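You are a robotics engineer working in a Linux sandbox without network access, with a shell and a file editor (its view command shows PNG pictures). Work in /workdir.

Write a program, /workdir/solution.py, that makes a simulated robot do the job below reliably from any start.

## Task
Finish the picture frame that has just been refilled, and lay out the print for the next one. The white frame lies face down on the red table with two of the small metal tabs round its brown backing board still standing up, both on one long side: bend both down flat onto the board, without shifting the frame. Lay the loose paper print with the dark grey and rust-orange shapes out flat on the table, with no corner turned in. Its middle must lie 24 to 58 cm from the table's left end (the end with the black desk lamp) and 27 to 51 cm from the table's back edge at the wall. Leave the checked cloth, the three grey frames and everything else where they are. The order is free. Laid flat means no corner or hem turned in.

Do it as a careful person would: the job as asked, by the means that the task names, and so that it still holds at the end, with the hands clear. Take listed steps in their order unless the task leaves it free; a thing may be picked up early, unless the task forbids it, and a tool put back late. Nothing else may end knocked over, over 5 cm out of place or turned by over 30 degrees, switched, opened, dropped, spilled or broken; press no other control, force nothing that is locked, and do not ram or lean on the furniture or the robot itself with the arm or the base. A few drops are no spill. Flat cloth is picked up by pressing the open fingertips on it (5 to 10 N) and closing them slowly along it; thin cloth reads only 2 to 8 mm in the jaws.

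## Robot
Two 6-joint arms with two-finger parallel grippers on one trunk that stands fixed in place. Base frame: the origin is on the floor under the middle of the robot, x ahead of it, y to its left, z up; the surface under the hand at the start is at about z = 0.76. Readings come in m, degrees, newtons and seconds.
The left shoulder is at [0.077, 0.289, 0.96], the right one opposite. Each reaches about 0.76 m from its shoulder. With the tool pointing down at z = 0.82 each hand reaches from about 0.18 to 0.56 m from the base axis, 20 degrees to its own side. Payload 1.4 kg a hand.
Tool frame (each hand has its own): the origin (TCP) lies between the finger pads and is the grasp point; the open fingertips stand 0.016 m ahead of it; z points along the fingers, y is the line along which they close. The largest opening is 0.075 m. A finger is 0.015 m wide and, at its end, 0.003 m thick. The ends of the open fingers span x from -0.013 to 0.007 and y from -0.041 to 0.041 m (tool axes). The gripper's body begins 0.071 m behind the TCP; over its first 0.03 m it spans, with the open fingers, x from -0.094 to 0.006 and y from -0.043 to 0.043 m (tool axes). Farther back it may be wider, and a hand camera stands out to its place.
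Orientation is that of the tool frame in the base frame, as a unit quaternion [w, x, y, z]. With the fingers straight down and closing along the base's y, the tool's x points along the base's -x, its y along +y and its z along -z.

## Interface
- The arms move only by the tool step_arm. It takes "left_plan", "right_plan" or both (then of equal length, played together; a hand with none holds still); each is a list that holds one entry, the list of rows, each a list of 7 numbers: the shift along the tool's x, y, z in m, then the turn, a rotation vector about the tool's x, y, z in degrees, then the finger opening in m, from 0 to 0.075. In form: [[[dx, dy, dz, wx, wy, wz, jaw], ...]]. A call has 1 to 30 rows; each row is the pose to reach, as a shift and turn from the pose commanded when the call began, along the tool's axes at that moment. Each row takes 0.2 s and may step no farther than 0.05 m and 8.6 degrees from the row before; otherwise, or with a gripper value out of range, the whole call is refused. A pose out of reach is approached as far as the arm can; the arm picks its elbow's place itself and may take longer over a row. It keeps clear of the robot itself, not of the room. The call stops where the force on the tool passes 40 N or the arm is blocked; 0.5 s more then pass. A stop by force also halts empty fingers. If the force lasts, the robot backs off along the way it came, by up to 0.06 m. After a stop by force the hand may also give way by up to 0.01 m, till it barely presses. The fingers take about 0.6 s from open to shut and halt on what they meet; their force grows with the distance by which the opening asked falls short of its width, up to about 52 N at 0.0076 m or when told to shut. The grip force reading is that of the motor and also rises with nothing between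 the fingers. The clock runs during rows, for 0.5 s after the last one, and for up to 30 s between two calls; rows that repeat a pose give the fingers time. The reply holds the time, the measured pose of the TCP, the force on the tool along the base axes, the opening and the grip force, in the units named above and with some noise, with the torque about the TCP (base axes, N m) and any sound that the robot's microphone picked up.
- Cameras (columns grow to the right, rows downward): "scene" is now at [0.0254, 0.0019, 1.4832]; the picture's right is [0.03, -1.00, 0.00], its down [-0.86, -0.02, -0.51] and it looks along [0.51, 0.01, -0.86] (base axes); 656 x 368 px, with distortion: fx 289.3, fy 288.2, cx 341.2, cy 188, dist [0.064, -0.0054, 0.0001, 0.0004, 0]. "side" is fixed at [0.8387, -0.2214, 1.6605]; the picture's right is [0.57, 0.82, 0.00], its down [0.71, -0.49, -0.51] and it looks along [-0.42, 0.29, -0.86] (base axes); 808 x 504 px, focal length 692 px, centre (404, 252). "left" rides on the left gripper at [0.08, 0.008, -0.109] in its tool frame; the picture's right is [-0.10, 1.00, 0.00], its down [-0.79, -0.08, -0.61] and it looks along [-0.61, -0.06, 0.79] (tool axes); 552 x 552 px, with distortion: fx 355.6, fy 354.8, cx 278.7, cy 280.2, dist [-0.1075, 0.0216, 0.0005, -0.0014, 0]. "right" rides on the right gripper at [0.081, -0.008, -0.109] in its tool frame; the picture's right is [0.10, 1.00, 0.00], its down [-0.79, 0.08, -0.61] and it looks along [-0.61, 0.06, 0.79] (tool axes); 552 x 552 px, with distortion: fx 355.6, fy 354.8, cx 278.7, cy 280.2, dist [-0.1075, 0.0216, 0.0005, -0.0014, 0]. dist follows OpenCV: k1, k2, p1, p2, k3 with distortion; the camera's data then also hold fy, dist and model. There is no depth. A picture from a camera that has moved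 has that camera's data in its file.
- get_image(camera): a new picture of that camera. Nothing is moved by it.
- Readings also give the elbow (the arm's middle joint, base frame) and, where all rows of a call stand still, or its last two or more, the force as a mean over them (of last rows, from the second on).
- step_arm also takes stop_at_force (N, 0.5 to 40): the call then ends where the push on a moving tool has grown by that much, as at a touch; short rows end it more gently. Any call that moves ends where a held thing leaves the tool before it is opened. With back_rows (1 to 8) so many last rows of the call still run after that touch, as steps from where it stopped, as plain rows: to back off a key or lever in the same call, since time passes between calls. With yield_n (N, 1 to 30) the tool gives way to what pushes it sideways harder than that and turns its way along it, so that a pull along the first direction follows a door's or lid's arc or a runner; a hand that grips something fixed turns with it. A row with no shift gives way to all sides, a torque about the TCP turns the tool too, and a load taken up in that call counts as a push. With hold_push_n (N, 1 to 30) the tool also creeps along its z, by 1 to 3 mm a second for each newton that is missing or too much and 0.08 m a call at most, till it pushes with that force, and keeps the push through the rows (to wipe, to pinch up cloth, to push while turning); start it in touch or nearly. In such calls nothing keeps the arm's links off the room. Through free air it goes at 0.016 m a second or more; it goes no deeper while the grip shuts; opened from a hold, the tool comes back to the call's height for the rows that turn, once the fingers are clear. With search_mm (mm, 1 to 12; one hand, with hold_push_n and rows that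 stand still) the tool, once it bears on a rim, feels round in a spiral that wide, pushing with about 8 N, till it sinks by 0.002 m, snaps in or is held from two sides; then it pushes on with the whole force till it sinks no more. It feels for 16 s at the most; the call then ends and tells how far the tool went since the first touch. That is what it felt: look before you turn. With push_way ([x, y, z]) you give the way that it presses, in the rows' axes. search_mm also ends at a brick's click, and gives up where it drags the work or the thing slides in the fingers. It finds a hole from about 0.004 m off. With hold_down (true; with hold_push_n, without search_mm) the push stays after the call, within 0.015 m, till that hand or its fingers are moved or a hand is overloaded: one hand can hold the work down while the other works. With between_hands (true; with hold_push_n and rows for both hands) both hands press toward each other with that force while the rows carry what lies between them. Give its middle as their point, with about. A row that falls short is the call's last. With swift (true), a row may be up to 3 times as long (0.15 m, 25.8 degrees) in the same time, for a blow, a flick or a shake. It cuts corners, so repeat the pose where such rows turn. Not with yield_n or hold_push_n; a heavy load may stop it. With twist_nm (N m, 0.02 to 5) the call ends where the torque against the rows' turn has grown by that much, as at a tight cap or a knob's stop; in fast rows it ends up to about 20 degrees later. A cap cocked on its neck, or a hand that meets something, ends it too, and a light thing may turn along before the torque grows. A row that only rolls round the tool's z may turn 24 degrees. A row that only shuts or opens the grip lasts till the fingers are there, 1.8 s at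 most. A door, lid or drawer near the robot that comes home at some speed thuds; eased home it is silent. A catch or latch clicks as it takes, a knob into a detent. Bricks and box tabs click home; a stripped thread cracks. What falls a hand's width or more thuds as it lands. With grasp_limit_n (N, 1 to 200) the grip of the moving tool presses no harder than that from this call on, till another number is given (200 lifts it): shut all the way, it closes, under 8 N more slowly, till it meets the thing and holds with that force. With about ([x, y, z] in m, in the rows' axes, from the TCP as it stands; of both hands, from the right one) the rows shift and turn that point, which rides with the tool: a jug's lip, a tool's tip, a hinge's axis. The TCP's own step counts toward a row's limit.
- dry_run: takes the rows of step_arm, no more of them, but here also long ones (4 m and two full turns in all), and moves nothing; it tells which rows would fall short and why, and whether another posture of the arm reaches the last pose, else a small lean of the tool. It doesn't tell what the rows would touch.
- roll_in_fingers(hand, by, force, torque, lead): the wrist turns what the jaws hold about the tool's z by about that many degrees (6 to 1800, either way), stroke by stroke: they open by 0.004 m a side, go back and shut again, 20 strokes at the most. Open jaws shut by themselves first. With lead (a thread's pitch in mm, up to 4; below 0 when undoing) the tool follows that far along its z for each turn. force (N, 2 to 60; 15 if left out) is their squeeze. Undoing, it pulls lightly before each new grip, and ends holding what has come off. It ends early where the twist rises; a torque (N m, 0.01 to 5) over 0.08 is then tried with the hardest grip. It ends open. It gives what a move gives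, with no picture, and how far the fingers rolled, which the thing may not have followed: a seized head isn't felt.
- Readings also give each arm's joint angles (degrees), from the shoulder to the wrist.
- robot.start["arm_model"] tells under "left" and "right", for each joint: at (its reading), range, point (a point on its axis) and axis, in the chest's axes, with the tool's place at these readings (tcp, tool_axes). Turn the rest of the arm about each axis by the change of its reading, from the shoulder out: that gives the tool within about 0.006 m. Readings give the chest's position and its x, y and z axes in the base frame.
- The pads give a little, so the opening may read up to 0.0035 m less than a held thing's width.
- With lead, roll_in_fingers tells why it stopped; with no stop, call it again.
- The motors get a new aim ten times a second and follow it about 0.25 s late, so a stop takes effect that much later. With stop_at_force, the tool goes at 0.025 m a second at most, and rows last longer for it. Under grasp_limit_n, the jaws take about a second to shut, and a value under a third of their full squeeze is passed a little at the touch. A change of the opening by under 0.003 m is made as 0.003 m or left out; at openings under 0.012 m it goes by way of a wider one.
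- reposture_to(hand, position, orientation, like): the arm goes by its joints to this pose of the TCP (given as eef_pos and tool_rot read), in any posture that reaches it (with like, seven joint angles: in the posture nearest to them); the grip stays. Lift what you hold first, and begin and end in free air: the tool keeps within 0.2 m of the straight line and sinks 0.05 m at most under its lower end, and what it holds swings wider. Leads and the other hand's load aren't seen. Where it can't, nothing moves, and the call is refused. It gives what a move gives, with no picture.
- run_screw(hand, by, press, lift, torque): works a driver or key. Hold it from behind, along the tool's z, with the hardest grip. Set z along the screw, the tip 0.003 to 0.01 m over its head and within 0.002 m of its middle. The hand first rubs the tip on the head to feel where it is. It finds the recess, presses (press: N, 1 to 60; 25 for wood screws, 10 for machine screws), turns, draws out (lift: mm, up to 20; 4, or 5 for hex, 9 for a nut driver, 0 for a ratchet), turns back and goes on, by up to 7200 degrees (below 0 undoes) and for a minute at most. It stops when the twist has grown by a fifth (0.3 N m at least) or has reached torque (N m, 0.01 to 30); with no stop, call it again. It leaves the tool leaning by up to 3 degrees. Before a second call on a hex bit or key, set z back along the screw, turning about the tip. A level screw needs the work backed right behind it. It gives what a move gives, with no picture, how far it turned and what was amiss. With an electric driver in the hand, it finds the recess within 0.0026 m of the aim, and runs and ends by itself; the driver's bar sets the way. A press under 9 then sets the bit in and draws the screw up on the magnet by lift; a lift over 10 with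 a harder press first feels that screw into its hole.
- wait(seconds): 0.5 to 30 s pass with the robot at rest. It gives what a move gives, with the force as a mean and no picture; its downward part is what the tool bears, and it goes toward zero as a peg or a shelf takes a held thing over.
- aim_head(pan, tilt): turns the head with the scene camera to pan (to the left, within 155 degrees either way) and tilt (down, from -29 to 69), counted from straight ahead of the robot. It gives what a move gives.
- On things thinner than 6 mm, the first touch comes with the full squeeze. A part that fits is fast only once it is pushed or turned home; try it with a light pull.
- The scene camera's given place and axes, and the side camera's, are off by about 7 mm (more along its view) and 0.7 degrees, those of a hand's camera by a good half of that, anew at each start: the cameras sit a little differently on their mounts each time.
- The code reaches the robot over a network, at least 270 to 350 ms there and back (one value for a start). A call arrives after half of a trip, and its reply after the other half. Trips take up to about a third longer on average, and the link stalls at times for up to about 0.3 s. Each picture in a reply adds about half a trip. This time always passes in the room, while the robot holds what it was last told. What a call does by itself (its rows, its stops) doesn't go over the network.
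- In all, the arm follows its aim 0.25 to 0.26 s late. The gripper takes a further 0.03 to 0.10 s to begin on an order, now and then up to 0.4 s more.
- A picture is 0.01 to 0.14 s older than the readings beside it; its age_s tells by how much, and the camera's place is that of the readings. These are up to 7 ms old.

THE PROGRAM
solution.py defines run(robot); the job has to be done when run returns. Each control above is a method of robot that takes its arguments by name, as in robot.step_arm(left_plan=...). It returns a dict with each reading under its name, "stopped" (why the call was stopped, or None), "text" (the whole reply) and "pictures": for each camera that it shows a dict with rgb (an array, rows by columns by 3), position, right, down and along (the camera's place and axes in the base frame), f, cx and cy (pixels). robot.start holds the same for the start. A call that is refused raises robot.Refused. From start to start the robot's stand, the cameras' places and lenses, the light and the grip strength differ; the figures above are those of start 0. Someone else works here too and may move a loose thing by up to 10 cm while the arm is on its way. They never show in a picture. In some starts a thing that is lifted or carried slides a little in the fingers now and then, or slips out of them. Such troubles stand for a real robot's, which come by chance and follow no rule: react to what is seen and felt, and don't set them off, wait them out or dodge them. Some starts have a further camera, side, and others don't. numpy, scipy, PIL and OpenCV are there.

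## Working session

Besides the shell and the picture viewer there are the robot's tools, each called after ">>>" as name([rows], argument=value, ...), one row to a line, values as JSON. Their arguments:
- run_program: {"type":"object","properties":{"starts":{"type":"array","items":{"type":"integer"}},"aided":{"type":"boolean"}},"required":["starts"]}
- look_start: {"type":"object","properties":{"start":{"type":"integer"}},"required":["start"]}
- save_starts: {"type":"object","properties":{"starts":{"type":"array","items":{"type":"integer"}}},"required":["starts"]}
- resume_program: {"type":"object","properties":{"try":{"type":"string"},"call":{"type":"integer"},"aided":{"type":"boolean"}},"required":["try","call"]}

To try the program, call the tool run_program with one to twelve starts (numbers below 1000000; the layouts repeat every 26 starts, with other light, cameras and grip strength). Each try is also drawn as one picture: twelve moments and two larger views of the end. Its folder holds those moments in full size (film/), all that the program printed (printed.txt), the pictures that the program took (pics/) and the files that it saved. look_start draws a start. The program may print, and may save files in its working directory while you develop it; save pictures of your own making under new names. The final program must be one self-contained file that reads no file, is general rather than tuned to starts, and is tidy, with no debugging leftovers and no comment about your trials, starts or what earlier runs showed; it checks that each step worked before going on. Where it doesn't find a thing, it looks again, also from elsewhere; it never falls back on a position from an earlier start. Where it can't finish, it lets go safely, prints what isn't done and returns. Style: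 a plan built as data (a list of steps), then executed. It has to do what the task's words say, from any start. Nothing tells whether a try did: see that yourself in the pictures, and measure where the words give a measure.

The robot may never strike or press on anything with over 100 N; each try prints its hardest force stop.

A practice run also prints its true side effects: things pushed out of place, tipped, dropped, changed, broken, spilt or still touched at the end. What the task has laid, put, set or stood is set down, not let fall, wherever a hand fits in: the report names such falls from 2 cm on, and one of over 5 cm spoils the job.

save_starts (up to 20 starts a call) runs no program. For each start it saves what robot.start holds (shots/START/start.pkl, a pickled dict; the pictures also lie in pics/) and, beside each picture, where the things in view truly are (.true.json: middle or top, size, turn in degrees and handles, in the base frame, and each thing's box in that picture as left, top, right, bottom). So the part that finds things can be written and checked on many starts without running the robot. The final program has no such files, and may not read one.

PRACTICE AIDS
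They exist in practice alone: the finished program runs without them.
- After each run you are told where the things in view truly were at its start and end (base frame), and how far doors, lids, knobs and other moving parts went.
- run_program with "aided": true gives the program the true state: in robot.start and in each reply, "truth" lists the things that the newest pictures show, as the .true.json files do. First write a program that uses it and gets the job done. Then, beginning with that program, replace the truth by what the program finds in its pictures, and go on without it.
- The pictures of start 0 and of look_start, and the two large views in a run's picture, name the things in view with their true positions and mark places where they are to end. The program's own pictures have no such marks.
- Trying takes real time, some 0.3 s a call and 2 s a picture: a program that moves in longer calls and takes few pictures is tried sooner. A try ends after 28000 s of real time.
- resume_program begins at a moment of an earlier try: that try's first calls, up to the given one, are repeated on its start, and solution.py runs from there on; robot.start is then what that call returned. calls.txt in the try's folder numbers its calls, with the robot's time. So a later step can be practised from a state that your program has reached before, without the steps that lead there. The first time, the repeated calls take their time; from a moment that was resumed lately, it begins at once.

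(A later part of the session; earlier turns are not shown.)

```bash
cd /workdir && cat prog.py
```

```text
"""Bend the white frame's two standing tabs flat, and slide the print to its place.

The right hand does the tabs.  The frame is too light to push against, so each
tab is pinched and tipped over about its root, then pressed straight down; the
hand camera steers by the frame's rim.  The left hand draws the print across
the table under a fingertip, watched by the head camera.
"""
from collections import Counter, namedtuple

import cv2
import numpy as np
from scipy.ndimage import gaussian_filter1d, label, median_filter
from scipy.optimize import least_squares
from scipy.spatial.transform import Rotation

# Lengths are in metres, angles in degrees and forces in newtons.
TABLE_Z = 0.76
SHEET = np.array([0.297, 0.210])        # the print and the backing board are A4
FROM_LEFT_END = (0.24, 0.58)            # where the print's middle has to lie
FROM_BACK_EDGE = (0.27, 0.51)

# Frame axes: u along the long sides, v across, z up from the top of the rim.
RIM_HEIGHT = 0.016
RIM_OUTER = np.array([0.160, 0.116])
RIM_INNER = np.array([0.1505, 0.1065])
BOARD_Z = -0.004
TAB_ROOT = 0.1065
TAB_LENGTH = 0.012
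LEANING = 55                            # a tab bent this far can be pressed down
FLAT = 10

FINGERTIP = np.array([0.0, 0.0, 0.016])  # middle of the fingers' ends, tool axes
TIP_HALF_WIDTH = 0.0055
TIP_THICKNESS = 0.003
HAND_OUTLINE = np.array([[0.006, 0.005, 0.020], [0.006, 0.009, -0.012], [0.006, 0.027, -0.054],
                         [0.006, 0.027, -0.064], [0.006, 0.041, -0.066], [0.006, 0.036, -0.103]])
WIDE_OPEN = 0.075
SHOULDER = {"left": np.array([0.06, 0.30]), "right": np.array([0.06, -0.30])}
PARK = {"left": np.array([0.25, 0.38, 0.98]), "right": np.array([0.25, -0.45, 0.98])}
HEAD_AIMS = [(5, 52), (-8, 56), (18, 50), (5, 44), (5, 62)]
UP = np.array([0.0, 0.0, 1.0])
ROLL = [(a, 0.00008 * a) for a in range(5, 51, 5)]

Rect = namedtuple("Rect", "centre size yaw")
Sheet = namedtuple("Sheet", "rect top mask")
Tab = namedtuple("Tab", "u side")
Step = namedtuple("Step", "name is_done action arguments attempts")


class Setback(Exception):
    """Something is not as the step needs it; the step may be tried anew."""


# ---------------------------------------------------------------- geometry

def turn(axis, degrees):
    return Rotation.from_euler(axis, degrees, degrees=True).as_matrix()


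def plane_axes(yaw):
    return turn("z", yaw)[:2, :2]


def pointing_down(yaw=0.0, lean=0.0):
    """Tool axes with the fingers down, leaning forward by `lean` along `yaw`."""
    return turn("z", yaw) @ turn("y", -lean) @ np.diag([-1.0, 1.0, -1.0])


def lean_to_reach(hand, point, upright_reach):
    """How far the fingers must lean forward to touch the table at `point`."""
    beyond = np.linalg.norm(point[:2] - SHOULDER[hand]) - upright_reach
    return float(np.clip(250 * beyond, 0, 38))


def grid(first, second, z):
    a, b = np.meshgrid(first, second, indexing="ij")
    return np.stack([a, b, np.full_like(a, z)], -1)


# ---------------------------------------------------------------- pictures

class View:
    """A picture together with its camera's pose and lens."""

    def __init__(self, picture):
        self.rgb = np.array(picture["rgb"], np.float32)
        self.position = np.array(picture["position"], float)
        axes = np.array([picture[name] for name in ("right", "down", "along")], float)
        self.axes = Rotation.from_matrix(axes.T).as_matrix()
        self.lens = np.array([[picture["f"], 0, picture["cx"]],
                              [0, picture.get("fy", picture["f"]), picture["cy"]],
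                              [0, 0, 1]], float)
        self.dist = np.array(picture.get("dist", np.zeros(5)), float)

    def project(self, points):
        local = (np.asarray(points, float) - self.position) @ self.axes
        x, y = np.moveaxis(local[..., :2] / np.maximum(local[..., 2:], 1e-6), -1, 0)
        k1, k2, p1, p2, k3 = self.dist
        r2 = x * x + y * y
        gain = 1 + r2 * (k1 + r2 * (k2 + r2 * k3))
        bent = np.stack([x * gain + 2 * p1 * x * y + p2 * (r2 + 2 * x * x),
                         y * gain + 2 * p2 * x * y + p1 * (r2 + 2 * y * y)], -1)
        pixels = bent * np.diag(self.lens)[:2] + self.lens[:2, 2]
        return np.where((r2 < 3)[..., None], pixels, -1e4)

    def rays(self, pixels):
        """Lines of sight through the pixels, in the camera's axes."""
        flat = cv2.undistortPointsIter(np.asarray(pixels, float).reshape(-1, 1, 2), self.lens,
                                       self.dist, None, None, (3, 20, 1e-7))[:, 0]
        return np.c_[flat, np.ones(len(flat))]

    def blank(self, outline):
        """Leave out what lies within an outline of points in space."""
        corners = np.round(self.project(outline)).astype(np.int32)
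        self.rgb[cv2.fillPoly(np.zeros(self.rgb.shape[:2], np.uint8), [corners], 1) > 0] = np.nan

    def colours(self, pixels):
        """Colours at an array of pixels; NaN outside the picture."""
        pixels = pixels.astype(np.float32)
        return cv2.remap(self.rgb, pixels[..., 0], pixels[..., 1], cv2.INTER_LINEAR,
                         borderMode=cv2.BORDER_CONSTANT, borderValue=(np.nan,) * 3)


class TopMap:
    """A picture redrawn from above on a level plane, with the colours sorted."""

    STEP = 0.0025

    def __init__(self, view, z, low=(0.08, -0.85), high=(1.25, 1.0)):
        self.low = np.array(low)
        points = grid(np.arange(low[0], high[0], self.STEP), np.arange(low[1], high[1], self.STEP), z)
        rgb = cv2.GaussianBlur(np.nan_to_num(view.colours(view.project(points))), (0, 0), 1.0)
        self.level = rgb[..., 1]
        red, blue = (np.log((rgb[..., k] + 4) / (self.level + 4)) for k in (0, 2))
        self.red = (red > 0.2) & (blue > -0.3) & (self.level > 25)
        self.brown = (red > -0.02) & (red < 0.3) & (blue < -0.28)
        self.orange = (red > 0.28) & (blue < -0.36)
        self.neutral = (red < 0.1) & (blue > -0.25) & (blue < 0.04)

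    def blobs(self, mask, least_width):
        """The mask's largest connected parts, without anything narrower."""
        size = int(least_width / self.STEP) | 1
        disc = cv2.getStructuringElement(cv2.MORPH_ELLIPSE, (size, size))
        solid = cv2.morphologyEx(mask.astype(np.uint8), cv2.MORPH_OPEN, disc)
        _, labels, stats, _ = cv2.connectedComponentsWithStats(solid)
        return [labels == 1 + k for k in np.argsort(-stats[1:, cv2.CC_STAT_AREA])[:8]]

    def area(self, mask):
        return mask.sum() * self.STEP ** 2

    def rect(self, blob):
        """The smallest rectangle round a blob; its yaw is that of the long sides."""
        centre, size, yaw = cv2.minAreaRect(np.argwhere(blob).astype(np.float32))
        if size[0] < size[1]:
            size, yaw = size[::-1], yaw + 90
        return Rect(self.low + np.array(centre) * self.STEP,
                    (np.array(size) + 1) * self.STEP, (yaw + 90) % 180 - 90)

    def holds(self, mask, points):
        cells = np.round((points - self.low) / self.STEP).astype(int)
        cells = np.clip(cells, 0, np.array(mask.shape) - 1)
        return mask[cells[..., 0], cells[..., 1]]


def hull(blob):
    filled = np.zeros(blob.shape, np.uint8)
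    cv2.fillConvexPoly(filled, cv2.convexHull(cv2.findNonZero(blob.astype(np.uint8))), 1)
    return filled > 0


def find_zone(view):
    """The part of the table where the print's middle has to end."""
    top = TopMap(view, TABLE_Z)
    for blob in top.blobs(top.red, 0.02)[:1]:
        table = top.rect(blob)
        if table.size[0] > 1.0 and table.size[1] > 0.6:
            yaw = table.yaw % 180 - 90
            corner = table.size[::-1] / 2
            spans = np.array([FROM_BACK_EDGE, FROM_LEFT_END])
            centre = table.centre + plane_axes(yaw) @ (corner - spans.mean(1))
            return Rect(centre, spans[:, 1] - spans[:, 0], yaw)
    return None


def find_board(view):
    """The frame's brown backing board."""
    top = TopMap(view, TABLE_Z + RIM_HEIGHT + BOARD_Z)
    for blob in top.blobs(top.brown, 0.02):
        board = top.rect(blob)
        if np.all(abs(board.size - SHEET) < 0.03) and top.area(blob) > 0.8 * board.size.prod():
            return board
    return None


def find_print(view):
    """The pale sheet that has an orange shape on it."""
    top = TopMap(view, TABLE_Z)
    if not top.red.any():
        return None
    pale = top.neutral & (top.level > 1.3 * np.median(top.level[top.red]))
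    shapes = top.blobs(top.orange, 0.03)
    for blob in top.blobs(pale, 0.012):
        mask, rect = hull(blob), top.rect(blob)
        if (np.all(abs(rect.size - SHEET) < 0.04)
                and any((shape & mask).sum() > 0.8 * shape.sum() for shape in shapes)):
            return Sheet(rect, top, mask)
    return None


def has_left_its_place(sheet, view):
    """Whether bare table now shows where the sheet lay, from the same head position."""
    top = TopMap(view, TABLE_Z)
    bare = top.red & (top.level > 0.6 * np.median(top.level[top.red]))
    return any(top.area(blob) > 0.001 for blob in top.blobs(bare & sheet.mask, 0.012))


def touch_point(sheet, travel):
    """A point well inside the sheet, within reach and toward the side that will lead."""
    half = SHEET / 2 - 0.015
    local = grid(np.linspace(-half[0], half[0], 55), np.linspace(-half[1], half[1], 37), 0)
    local = local[..., :2].reshape(-1, 2)
    levers = local @ plane_axes(sheet.rect.yaw).T
    way = travel / np.linalg.norm(travel)
    inset = (SHEET / 2 - abs(local)).min(1)
    reach = np.linalg.norm(sheet.rect.centre + levers - SHOULDER["left"], axis=1)
    cost = (abs(levers @ [-way[1], way[0]]) + np.maximum(0, 0.05 - levers @ way)
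            + 6 * np.maximum(0, 0.04 - inset) + 3 * np.maximum(0, reach - 0.56)
            + 20 * np.maximum(0, reach - 0.62))
    return sheet.rect.centre + levers[cost.argmin()]


def rim_edges(view, reach):
    """Points on the rim's edges within `reach` pixels of where the view expects them.

    Gives the pixels, and for each a point on its edge and the edge's direction.
    """
    pixels, anchors, directions = [], [], []
    steps = np.arange(-reach - 4, reach + 4.1, 0.5)
    for axis, sign in ((0, -1), (0, 1), (1, -1), (1, 1)):
        outward, along = sign * np.eye(3)[axis], np.eye(3)[1 - axis]
        run = np.arange(0.006 - RIM_INNER[1 - axis], RIM_INNER[1 - axis] - 0.005, 0.003)
        edges = [(RIM_INNER[axis], 1)]
        if view.position @ outward < RIM_OUTER[axis] - 0.003:    # the outer wall is hidden
            edges.append((RIM_OUTER[axis], -1))
        for distance, white_way in edges:
            points = outward * distance + run[:, None] * along
            expected = view.project(points)
            inside = ((expected > 3) & (expected < np.array(view.rgb.shape[1::-1]) - 4)).all(1)
            if inside.sum() < 3:
                continue
            points, expected = points[inside], expected[inside]
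            tangent = view.project(points + 0.001 * along) - expected
            normal = tangent[:, ::-1] * [1, -1] / np.linalg.norm(tangent, axis=1)[:, None]
            to_white = view.project(points + 0.001 * white_way * outward) - expected
            normal *= np.sign((normal * to_white).sum(1))[:, None]
            profiles = view.colours(expected[:, None] + steps[:, None] * normal[:, None])
            slopes = np.nan_to_num(gaussian_filter1d(profiles.min(-1), 1.5, axis=1, order=1))
            for start, way, profile, slope in zip(expected, normal, profiles, slopes):
                j = 8 + slope[8:-8].argmax()
                before, peak, after = slope[j - 1:j + 2]
                (red, green, blue), dark = profile[j + 4], profile[j - 4].min()
                if (peak > max(before, after) and red < 1.12 * green and blue > 0.78 * green
                        and min(red, green, blue) > max(1.45 * dark, 45)):
                    offset = steps[j] + 0.25 * (before - after) / (before - 2 * peak + after)
                    pixels.append(start + offset * way)
                    anchors.append(outward * distance)
                    directions.append(along)
    return np.array(pixels), np.array(anchors), np.array(directions)


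def fit_to_rim(view, pivot, shift_spread, turn_spread):
    """Shift the view and turn it about `pivot` until the rim lies where it is seen.

    Gives the shift, the turn and the sides of the frame that then agree, as (u, v) signs.
    """
    offset, axes = view.position - pivot, view.axes
    spreads = np.repeat([shift_spread, np.radians(turn_spread)], 3)

    def posed(change):
        rotation = Rotation.from_rotvec(change[3:]).as_matrix()
        return pivot + change[:3] + rotation @ offset, rotation @ axes

    def misses(change):
        position, camera = posed(change)
        normals = np.cross(anchors - position, directions) @ camera
        return view.lens[0, 0] * (normals * rays).sum(1) / np.hypot(*normals.T[:2])

    change = np.zeros(6)
    for reach in (34, 14, 5, 3):
        pixels, anchors, directions = rim_edges(view, reach)
        if len(pixels) < 20:
            return change[:3], np.eye(3), set()
        rays = view.rays(pixels)
        _, edge, counts = np.unique(anchors, axis=0, return_inverse=True, return_counts=True)
        trust = 5 / np.sqrt(np.maximum(counts[edge.ravel()], 20))
        for k in range(1, 5):
            weights = trust / np.hypot(1, misses(change) / max(0.5, reach / 2 / k))
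            change = least_squares(lambda c: np.r_[weights * misses(c), c / spreads], change,
                                   x_scale=[0.01] * 3 + [0.05] * 3, method="lm").x
        view.position, view.axes = posed(change)
    agreeing = Counter(tuple(np.sign(anchor[:2])) for anchor in anchors[abs(misses(change)) < 1.2])
    sides = {side for side, count in agreeing.items() if count >= 10}
    return change[:3], Rotation.from_rotvec(change[3:]).as_matrix(), sides


def board_offset(view):
    """How far from its expected place the board lies in a view in frame axes."""
    top = TopMap(view, BOARD_Z, (-0.32, -0.28), (0.32, 0.28))
    window = tuple(int(n) | 1 for n in SHEET[::-1] / top.STEP)
    score = top.brown.astype(np.float32) - top.red
    cover = cv2.blur(score, window, borderType=cv2.BORDER_CONSTANT)
    if cover.max() < 0.4:
        raise Setback("the hand camera does not show the backing board")
    best = np.argwhere(cover > cover.max() - 0.005).mean(0)
    return np.r_[top.low + best * top.STEP, 0]


def standing_tabs(view, around):
    """Tabs near u = `around` that show dark against the white rim."""
    us = np.arange(max(around - 0.08, -0.135), min(around + 0.08, 0.135), 0.0005)
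    tabs = []
    for side in (-1, 1):
        points = grid(us, np.linspace(0.004, 0.007, 5), side * TAB_ROOT)[..., [0, 2, 1]]
        light = view.colours(view.project(points)).min(-1).mean(1)
        runs, count = label(light < 0.6 * median_filter(np.nan_to_num(light), 61))
        spans = [us[runs == 1 + k] for k in range(count)]
        tabs += [Tab(span.mean(), side) for span in spans if 0.002 < np.ptp(span) < 0.009]
< truncated lines 329-401 >
... robot, hand
        self.reading = robot.start
        self.jaw = min(WIDE_OPEN, self.read("finger_gap"))

    def read(self, name):
        return self.reading[f"{self.hand}_{name}"]

    @property
    def tcp(self):
        return np.array(self.read("eef_pos"))

    @property
    def axes(self):
        return Rotation.from_quat(np.roll(self.read("tool_rot"), -1)).as_matrix()

    @property
    def tip(self):
        return self.tcp + self.axes @ FINGERTIP

    def outline(self, error):
        """The hand's outline as its own camera sees it."""
        half = HAND_OUTLINE + [0, self.read("finger_gap") / 2, 0]
        return self.tcp + (np.r_[half, half[::-1] * [1, -1, 1]] + error) @ self.axes.T

    def view(self):
        return View(self.robot.get_image(camera=self.hand)["pictures"][self.hand])

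    def follow(self, poses, jaw=None, stride=0.04, rest=1, **options):
        """Go through the (tip, axes) poses in straight lines, then rest for some rows."""
        self.jaw = self.jaw if jaw is None else jaw
        path, tip, axes = [], self.tip, self.axes
        for next_tip, next_axes in poses:
            swing = Rotation.from_matrix(axes.T @ next_axes).as_rotvec()
            count = int(np.ceil(max(1, np.linalg.norm(next_tip - tip) / stride,
                                    np.degrees(np.linalg.norm(swing)) / 7)))
            for share in np.arange(1, count + 1) / count:
                between = axes @ Rotation.from_rotvec(share * swing).as_matrix()
                path.append((tip + share * (next_tip - tip) - between @ FINGERTIP, between))
            tip, axes = next_tip, next_axes
        path += path[-1:] * rest
        tcp, axes = self.tcp, self.axes
        for first in range(0, len(path), 30):
            part = path[first:first + 30]
            rows = [np.r_[(place - tcp) @ axes,
                          Rotation.from_matrix(axes.T @ between).as_rotvec(degrees=True),
                          self.jaw].tolist() for place, between in part]
            self.reading = self.robot.step_arm(**{f"{self.hand}_plan": [rows]}, **options)
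            if self.reading["stopped"]:
                raise Setback(f"the {self.hand} arm was stopped: {self.reading['stopped']}")
            tcp, axes = part[-1]

    def go(self, tip, axes, **options):
        """Move through free air, and make sure of having arrived."""
        for allowed in (0.012, 0.015, 0.025):
            self.follow([(tip, axes)], **options)
            if np.linalg.norm(self.tip - tip) < allowed:
                return
        raise Setback(f"the {self.hand} hand does not reach {np.round(tip, 2)}")

    def shift(self, by, **options):
        self.follow([(self.tip + by, self.axes)], **options)

    def grip(self, jaw):
        self.shift(np.zeros(3), jaw=jaw, rest=2)

    def press(self, force, rest, to=None):
        """Bear straight down with `force`, standing still or sliding to a point."""
        self.follow([(self.tip if to is None else to, self.axes)], stride=0.015, rest=rest,
                    hold_push_n=force, push_way=(-UP @ self.axes).tolist())

    def rise(self):
        """Get clear of everything that lies on the table."""
        if self.tip[2] < TABLE_Z + 0.07:
            self.shift((TABLE_Z + 0.11 - self.tip[2]) * UP)

    @property
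    def is_parked(self):
        return np.linalg.norm(self.tip - PARK[self.hand]) < 0.04

    def park(self):
        if not self.is_parked:
            self.rise()
            self.follow([(PARK[self.hand], pointing_down())])


class FrameGuide:
    """Steers a hand in the frame's axes, by what its camera sees of the rim.

    The arm's readings are put right by a shift and a turn.  Those from a wide
    view are kept as the anchor, from which close views may differ but little.
    """

    def __init__(self, arm, board):
        self.arm = arm
        self.origin = np.r_[board.centre, TABLE_Z + RIM_HEIGHT]
        self.frame_axes = turn("z", board.yaw)
        self.anchor = self.fix = (np.zeros(3), np.eye(3))
        self.tip_error = np.zeros(3)

    def to_frame(self, point):
        return (point - self.origin) @ self.frame_axes

    @property
    def tip(self):
        shift, rotation = self.fix
        axes = rotation @ self.frame_axes.T @ self.arm.axes
        return self.to_frame(self.arm.tip) + shift + axes @ self.tip_error

    def arm_pose(self, tip, axes):
        """The readings at which the fingertips have this pose in the frame's axes."""
        shift, rotation = self.fix
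        return (self.origin + self.frame_axes @ (tip - shift - axes @ self.tip_error),
                self.frame_axes @ rotation.T @ axes)

    def lean_at(self, point):
        return lean_to_reach(self.arm.hand, self.origin + self.frame_axes @ point, 0.49)

    def go(self, tip, **options):
        self.arm.go(*self.arm_pose(np.array(tip), pointing_down(lean=self.lean_at(tip))), **options)

    def look(self, long_sides, spreads=(0.002, 0.5), search=False):
        """Take a picture, correct the readings by it, and give it in frame axes."""
        view = self.arm.view()
        view.blank(self.arm.outline(self.tip_error))
        shift, rotation = self.anchor
        read_tip = self.to_frame(self.arm.tip)
        view.position = read_tip + shift + rotation @ (self.to_frame(view.position) - read_tip)
        view.axes = rotation @ self.frame_axes.T @ view.axes
        if search:
            offset = board_offset(view)
            shift, view.position = shift - offset, view.position - offset
        more_shift, more_turn, seen = fit_to_rim(view, read_tip + shift, *spreads)
        if not (seen >= {(0, side) for side in long_sides} and seen & {(-1, 0), (1, 0)}):
            raise Setback("the frame is not where it was")
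        self.fix = (shift + more_shift, more_turn @ rotation)
        return view

    def lock_on(self):
        """Find the rim from high above, then the hand's own fingertips over the board."""
        self.go((-0.065, 0.008, 0.18), jaw=0.0)
        self.look((-1, 1), (0.04, 6), search=True)
        self.anchor = self.fix
        self.go((-0.06, 0.008, 0.08), jaw=WIDE_OPEN, rest=3)
        self.tip_error = fingertip_error(self.arm.view(), self.arm.tcp, self.arm.axes,
                                         self.arm.read("finger_gap"))

    def glide_to(self, spot, side, jaw, stages):
        """Come down a slope to `spot`, checking the aim at each (height, tolerance) stage.

        The joints have play, so they are kept turning one way: a miss is put right
        by backing up the slope and coming down it again.
        """
        arm = self.arm
        slope = np.array([-0.5, 0.1 * side, 1.0])
        axes = pointing_down(lean=self.lean_at(spot))
        arm.follow([self.arm_pose(spot + height * slope, axes) for height in (0.065, 0.04)], jaw)
        self.look((side,))
        for height, tolerance in stages:
            for backing in (0.0, 0.025, 0.025, 0.025):
                by = spot + height * slope - self.tip
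                way = [by + backing * slope, by] if backing else [by]
                arm.follow([(arm.tip + self.frame_axes @ leg, arm.axes) for leg in way],
                           stride=0.012, rest=2)
                self.look((side,))
                miss = abs(spot + height * slope - self.tip)
                if np.all(miss < tolerance):
                    break
            if np.any(miss > 2 * np.array(tolerance)):
                raise Setback("the fingertips cannot be brought to the tab")

    def overview(self, u):
        """Look from over the board at both long sides around `u`."""
        self.go((u, 0.008, 0.08), jaw=0.0, rest=2)
        view = self.look((-1, 1), (0.005, 1))
        self.anchor = self.fix
        return view


# ---------------------------------------------------------------- the job

class Job:
    """What is known of the table, with the checks and actions of the steps."""

    def __init__(self, robot):
        self.robot = robot
        self.left, self.right = Arm(robot, "left"), Arm(robot, "right")
        self.head_aim = None
        self.guide = None
        self.tabs = []
        self.angles = {}
        self.zone = None
        self.sheet = None

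    def forget_places(self):
        self.guide, self.angles, self.sheet = None, {}, None

    def head_view(self, aim):
        if aim != self.head_aim:
            self.robot.aim_head(pan=aim[0], tilt=aim[1])
            self.head_aim = aim
        return View(self.robot.get_image(camera="scene")["pictures"]["scene"])

    def search(self, finder, name):
        """Look for something with the head, the arms out of the way."""
        self.clear_hands()
        for aim in HEAD_AIMS:
            found = finder(self.head_view(aim))
            if found is not None:
                return found
        raise Setback(f"{name} is not to be seen")

    def hands_are_clear(self):
        return self.left.is_parked and self.right.is_parked

    def clear_hands(self, attempt=0):
        self.left.park()
        self.right.park()

    # The tabs

    def view_frame(self, u):
        if self.guide is None:
            guide = FrameGuide(self.right, self.search(find_board, "the white frame"))
            guide.lock_on()
            self.guide = guide
        return self.guide.overview(u)

    def tabs_are_found(self):
        return len(self.tabs) == 2

    def find_tabs(self, attempt):
        offset = (0.0, -0.02, 0.02)[attempt % 3]
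        seen = []
        for u in (0.07 + offset, -0.07 + offset):
            for tab in standing_tabs(self.view_frame(u), u):
                if all(tab.side != other.side or abs(tab.u - other.u) > 0.015 for other in seen):
                    seen.append(tab)
        one_side = max(([tab for tab in seen if tab.side == side] for side in (1, -1)), key=len)
        if len(self.tabs) <= len(one_side) <= 2:
            self.tabs = sorted(one_side)

    def tab_is_within(self, index, angle):
        if index >= len(self.tabs):
            raise Setback("that tab has not been found")
        if index not in self.angles:
            tab = self.tabs[index]
            self.angles[index] = tab_angle(self.view_frame(tab.u), tab)
        return self.angles[index] <= angle

    def tab_leans(self, index):
        return self.tab_is_within(index, LEANING)

    def tab_is_flat(self, index):
        return self.tab_is_within(index, FLAT)

    def tip_tab(self, index, attempt):
        """Pinch an upright tab and tip it over about its root."""
        arm, guide, tab = self.right, self.guide, self.tabs[index]
        del self.angles[index]
        root = np.array([tab.u, tab.side * TAB_ROOT, BOARD_Z])
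        low_corner = TIP_HALF_WIDTH * np.sin(np.radians(guide.lean_at(root)))
        guide.glide_to(root + (0.006 + low_corner) * UP, tab.side, 0.02 if attempt else 0.014,
                       [(0.014, (0.004, 0.002, 0.004)), (0.0, (0.003, 0.0015, 0.002))])
        depth = guide.tip[2] - BOARD_Z
        try:
            arm.grip(0.0)
            pivot, poses = arm.tip - depth * UP, []
            for angle, sink in ROLL:
                roll = guide.frame_axes @ turn("x", tab.side * angle) @ guide.frame_axes.T
                poses.append((pivot + roll @ (depth * UP) - sink * UP, roll @ arm.axes))
            arm.follow(poses)
        finally:
            arm.grip(0.005)
            arm.shift(guide.frame_axes @ [0, -0.03 * tab.side, 0.045])

    def press_tab(self, index, attempt):
        """Press a leaning tab down by its free end, harder at each attempt."""
        if not self.tab_leans(index) or (attempt % 2 and self.angles[index] == LEANING):
            return self.tip_tab(index, attempt)
        tab = self.tabs[index]
        v, z = tab_tip(self.angles.pop(index))
        over = np.array([tab.u - 0.0015, tab.side * (v - 0.0005), z + 0.008])
        self.guide.glide_to(over, tab.side, 0.0, [(0.0, (0.003, 0.001, 0.004))])
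        self.right.press(min(18 + 6 * attempt, 30), rest=12)
        self.right.rise()

    # The print

    def seen_print(self):
        self.sheet = self.sheet or self.search(find_print, "the print")
        return self.sheet

    def print_is_placed(self):
        self.zone = self.zone or self.search(find_zone, "the table's outline")
        off = (self.seen_print().rect.centre - self.zone.centre) @ plane_axes(self.zone.yaw)
        return np.all(abs(off) < self.zone.size / 2 - 0.045)

    def print_is_flat(self):
        rect, top, mask = self.seen_print()
        corners = np.array([[1, 1], [1, -1], [-1, 1], [-1, -1]]) * (SHEET / 2 - 0.015)
        return top.holds(mask, rect.centre + corners @ plane_axes(rect.yaw).T).all()

    def slide_print(self, attempt):
        """Put a fingertip on the print and draw it over the table."""
        arm, sheet, self.sheet = self.left, self.sheet, None
        travel = self.zone.centre - sheet.rect.centre
        travel -= travel * min(0.04 / np.linalg.norm(travel), 0.25)
        touch = touch_point(sheet, travel)
        outward = touch - SHOULDER["left"]
        axes = pointing_down(np.degrees(np.arctan2(outward[1], outward[0])),
                             max(lean_to_reach("left", end, 0.47) for end in (touch, touch + travel)))
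        arm.follow([(np.r_[touch, TABLE_Z + 0.10], axes)], jaw=0.0)
        arm.go(np.r_[touch, TABLE_Z + 0.035], axes)
        if has_left_its_place(sheet, self.head_view(self.head_aim)):
            raise Setback("the print is not where it was")
        arm.press(4, rest=15)
        arm.press(4, rest=2, to=arm.tip + np.r_[travel, 0])
        arm.rise()


PLAN = [
    Step("find the two standing tabs", Job.tabs_are_found, Job.find_tabs, (), 4),
    Step("tip the near tab over", Job.tab_leans, Job.tip_tab, (0,), 4),
    Step("press the near tab flat", Job.tab_is_flat, Job.press_tab, (0,), 5),
    Step("tip the far tab over", Job.tab_leans, Job.tip_tab, (1,), 4),
    Step("press the far tab flat", Job.tab_is_flat, Job.press_tab, (1,), 5),
    Step("slide the print to its place", Job.print_is_placed, Job.slide_print, (), 6),
    Step("see that the print lies flat", Job.print_is_flat, None, (), 0),
    Step("take the hands clear", Job.hands_are_clear, Job.clear_hands, (), 2),
]


def carry_out(job, step):
    """Act until the step's check holds or its attempts are used up."""
    attempts = setbacks = 0
    while setbacks < 4:
        try:
            if step.is_done(job, *step.arguments):
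                return True
            if attempts == step.attempts:
                return False
            step.action(job, *step.arguments, attempts)
            attempts += 1
        except (Setback, job.robot.Refused) as reason:
            print(f"{step.name}: {reason}")
            setbacks += 1
            job.forget_places()
    return False


def run(robot):
    job = Job(robot)
    undone = [step.name for step in PLAN if not carry_out(job, step)]
    print("Not done: " + "; ".join(undone) if undone else "Done.")
```

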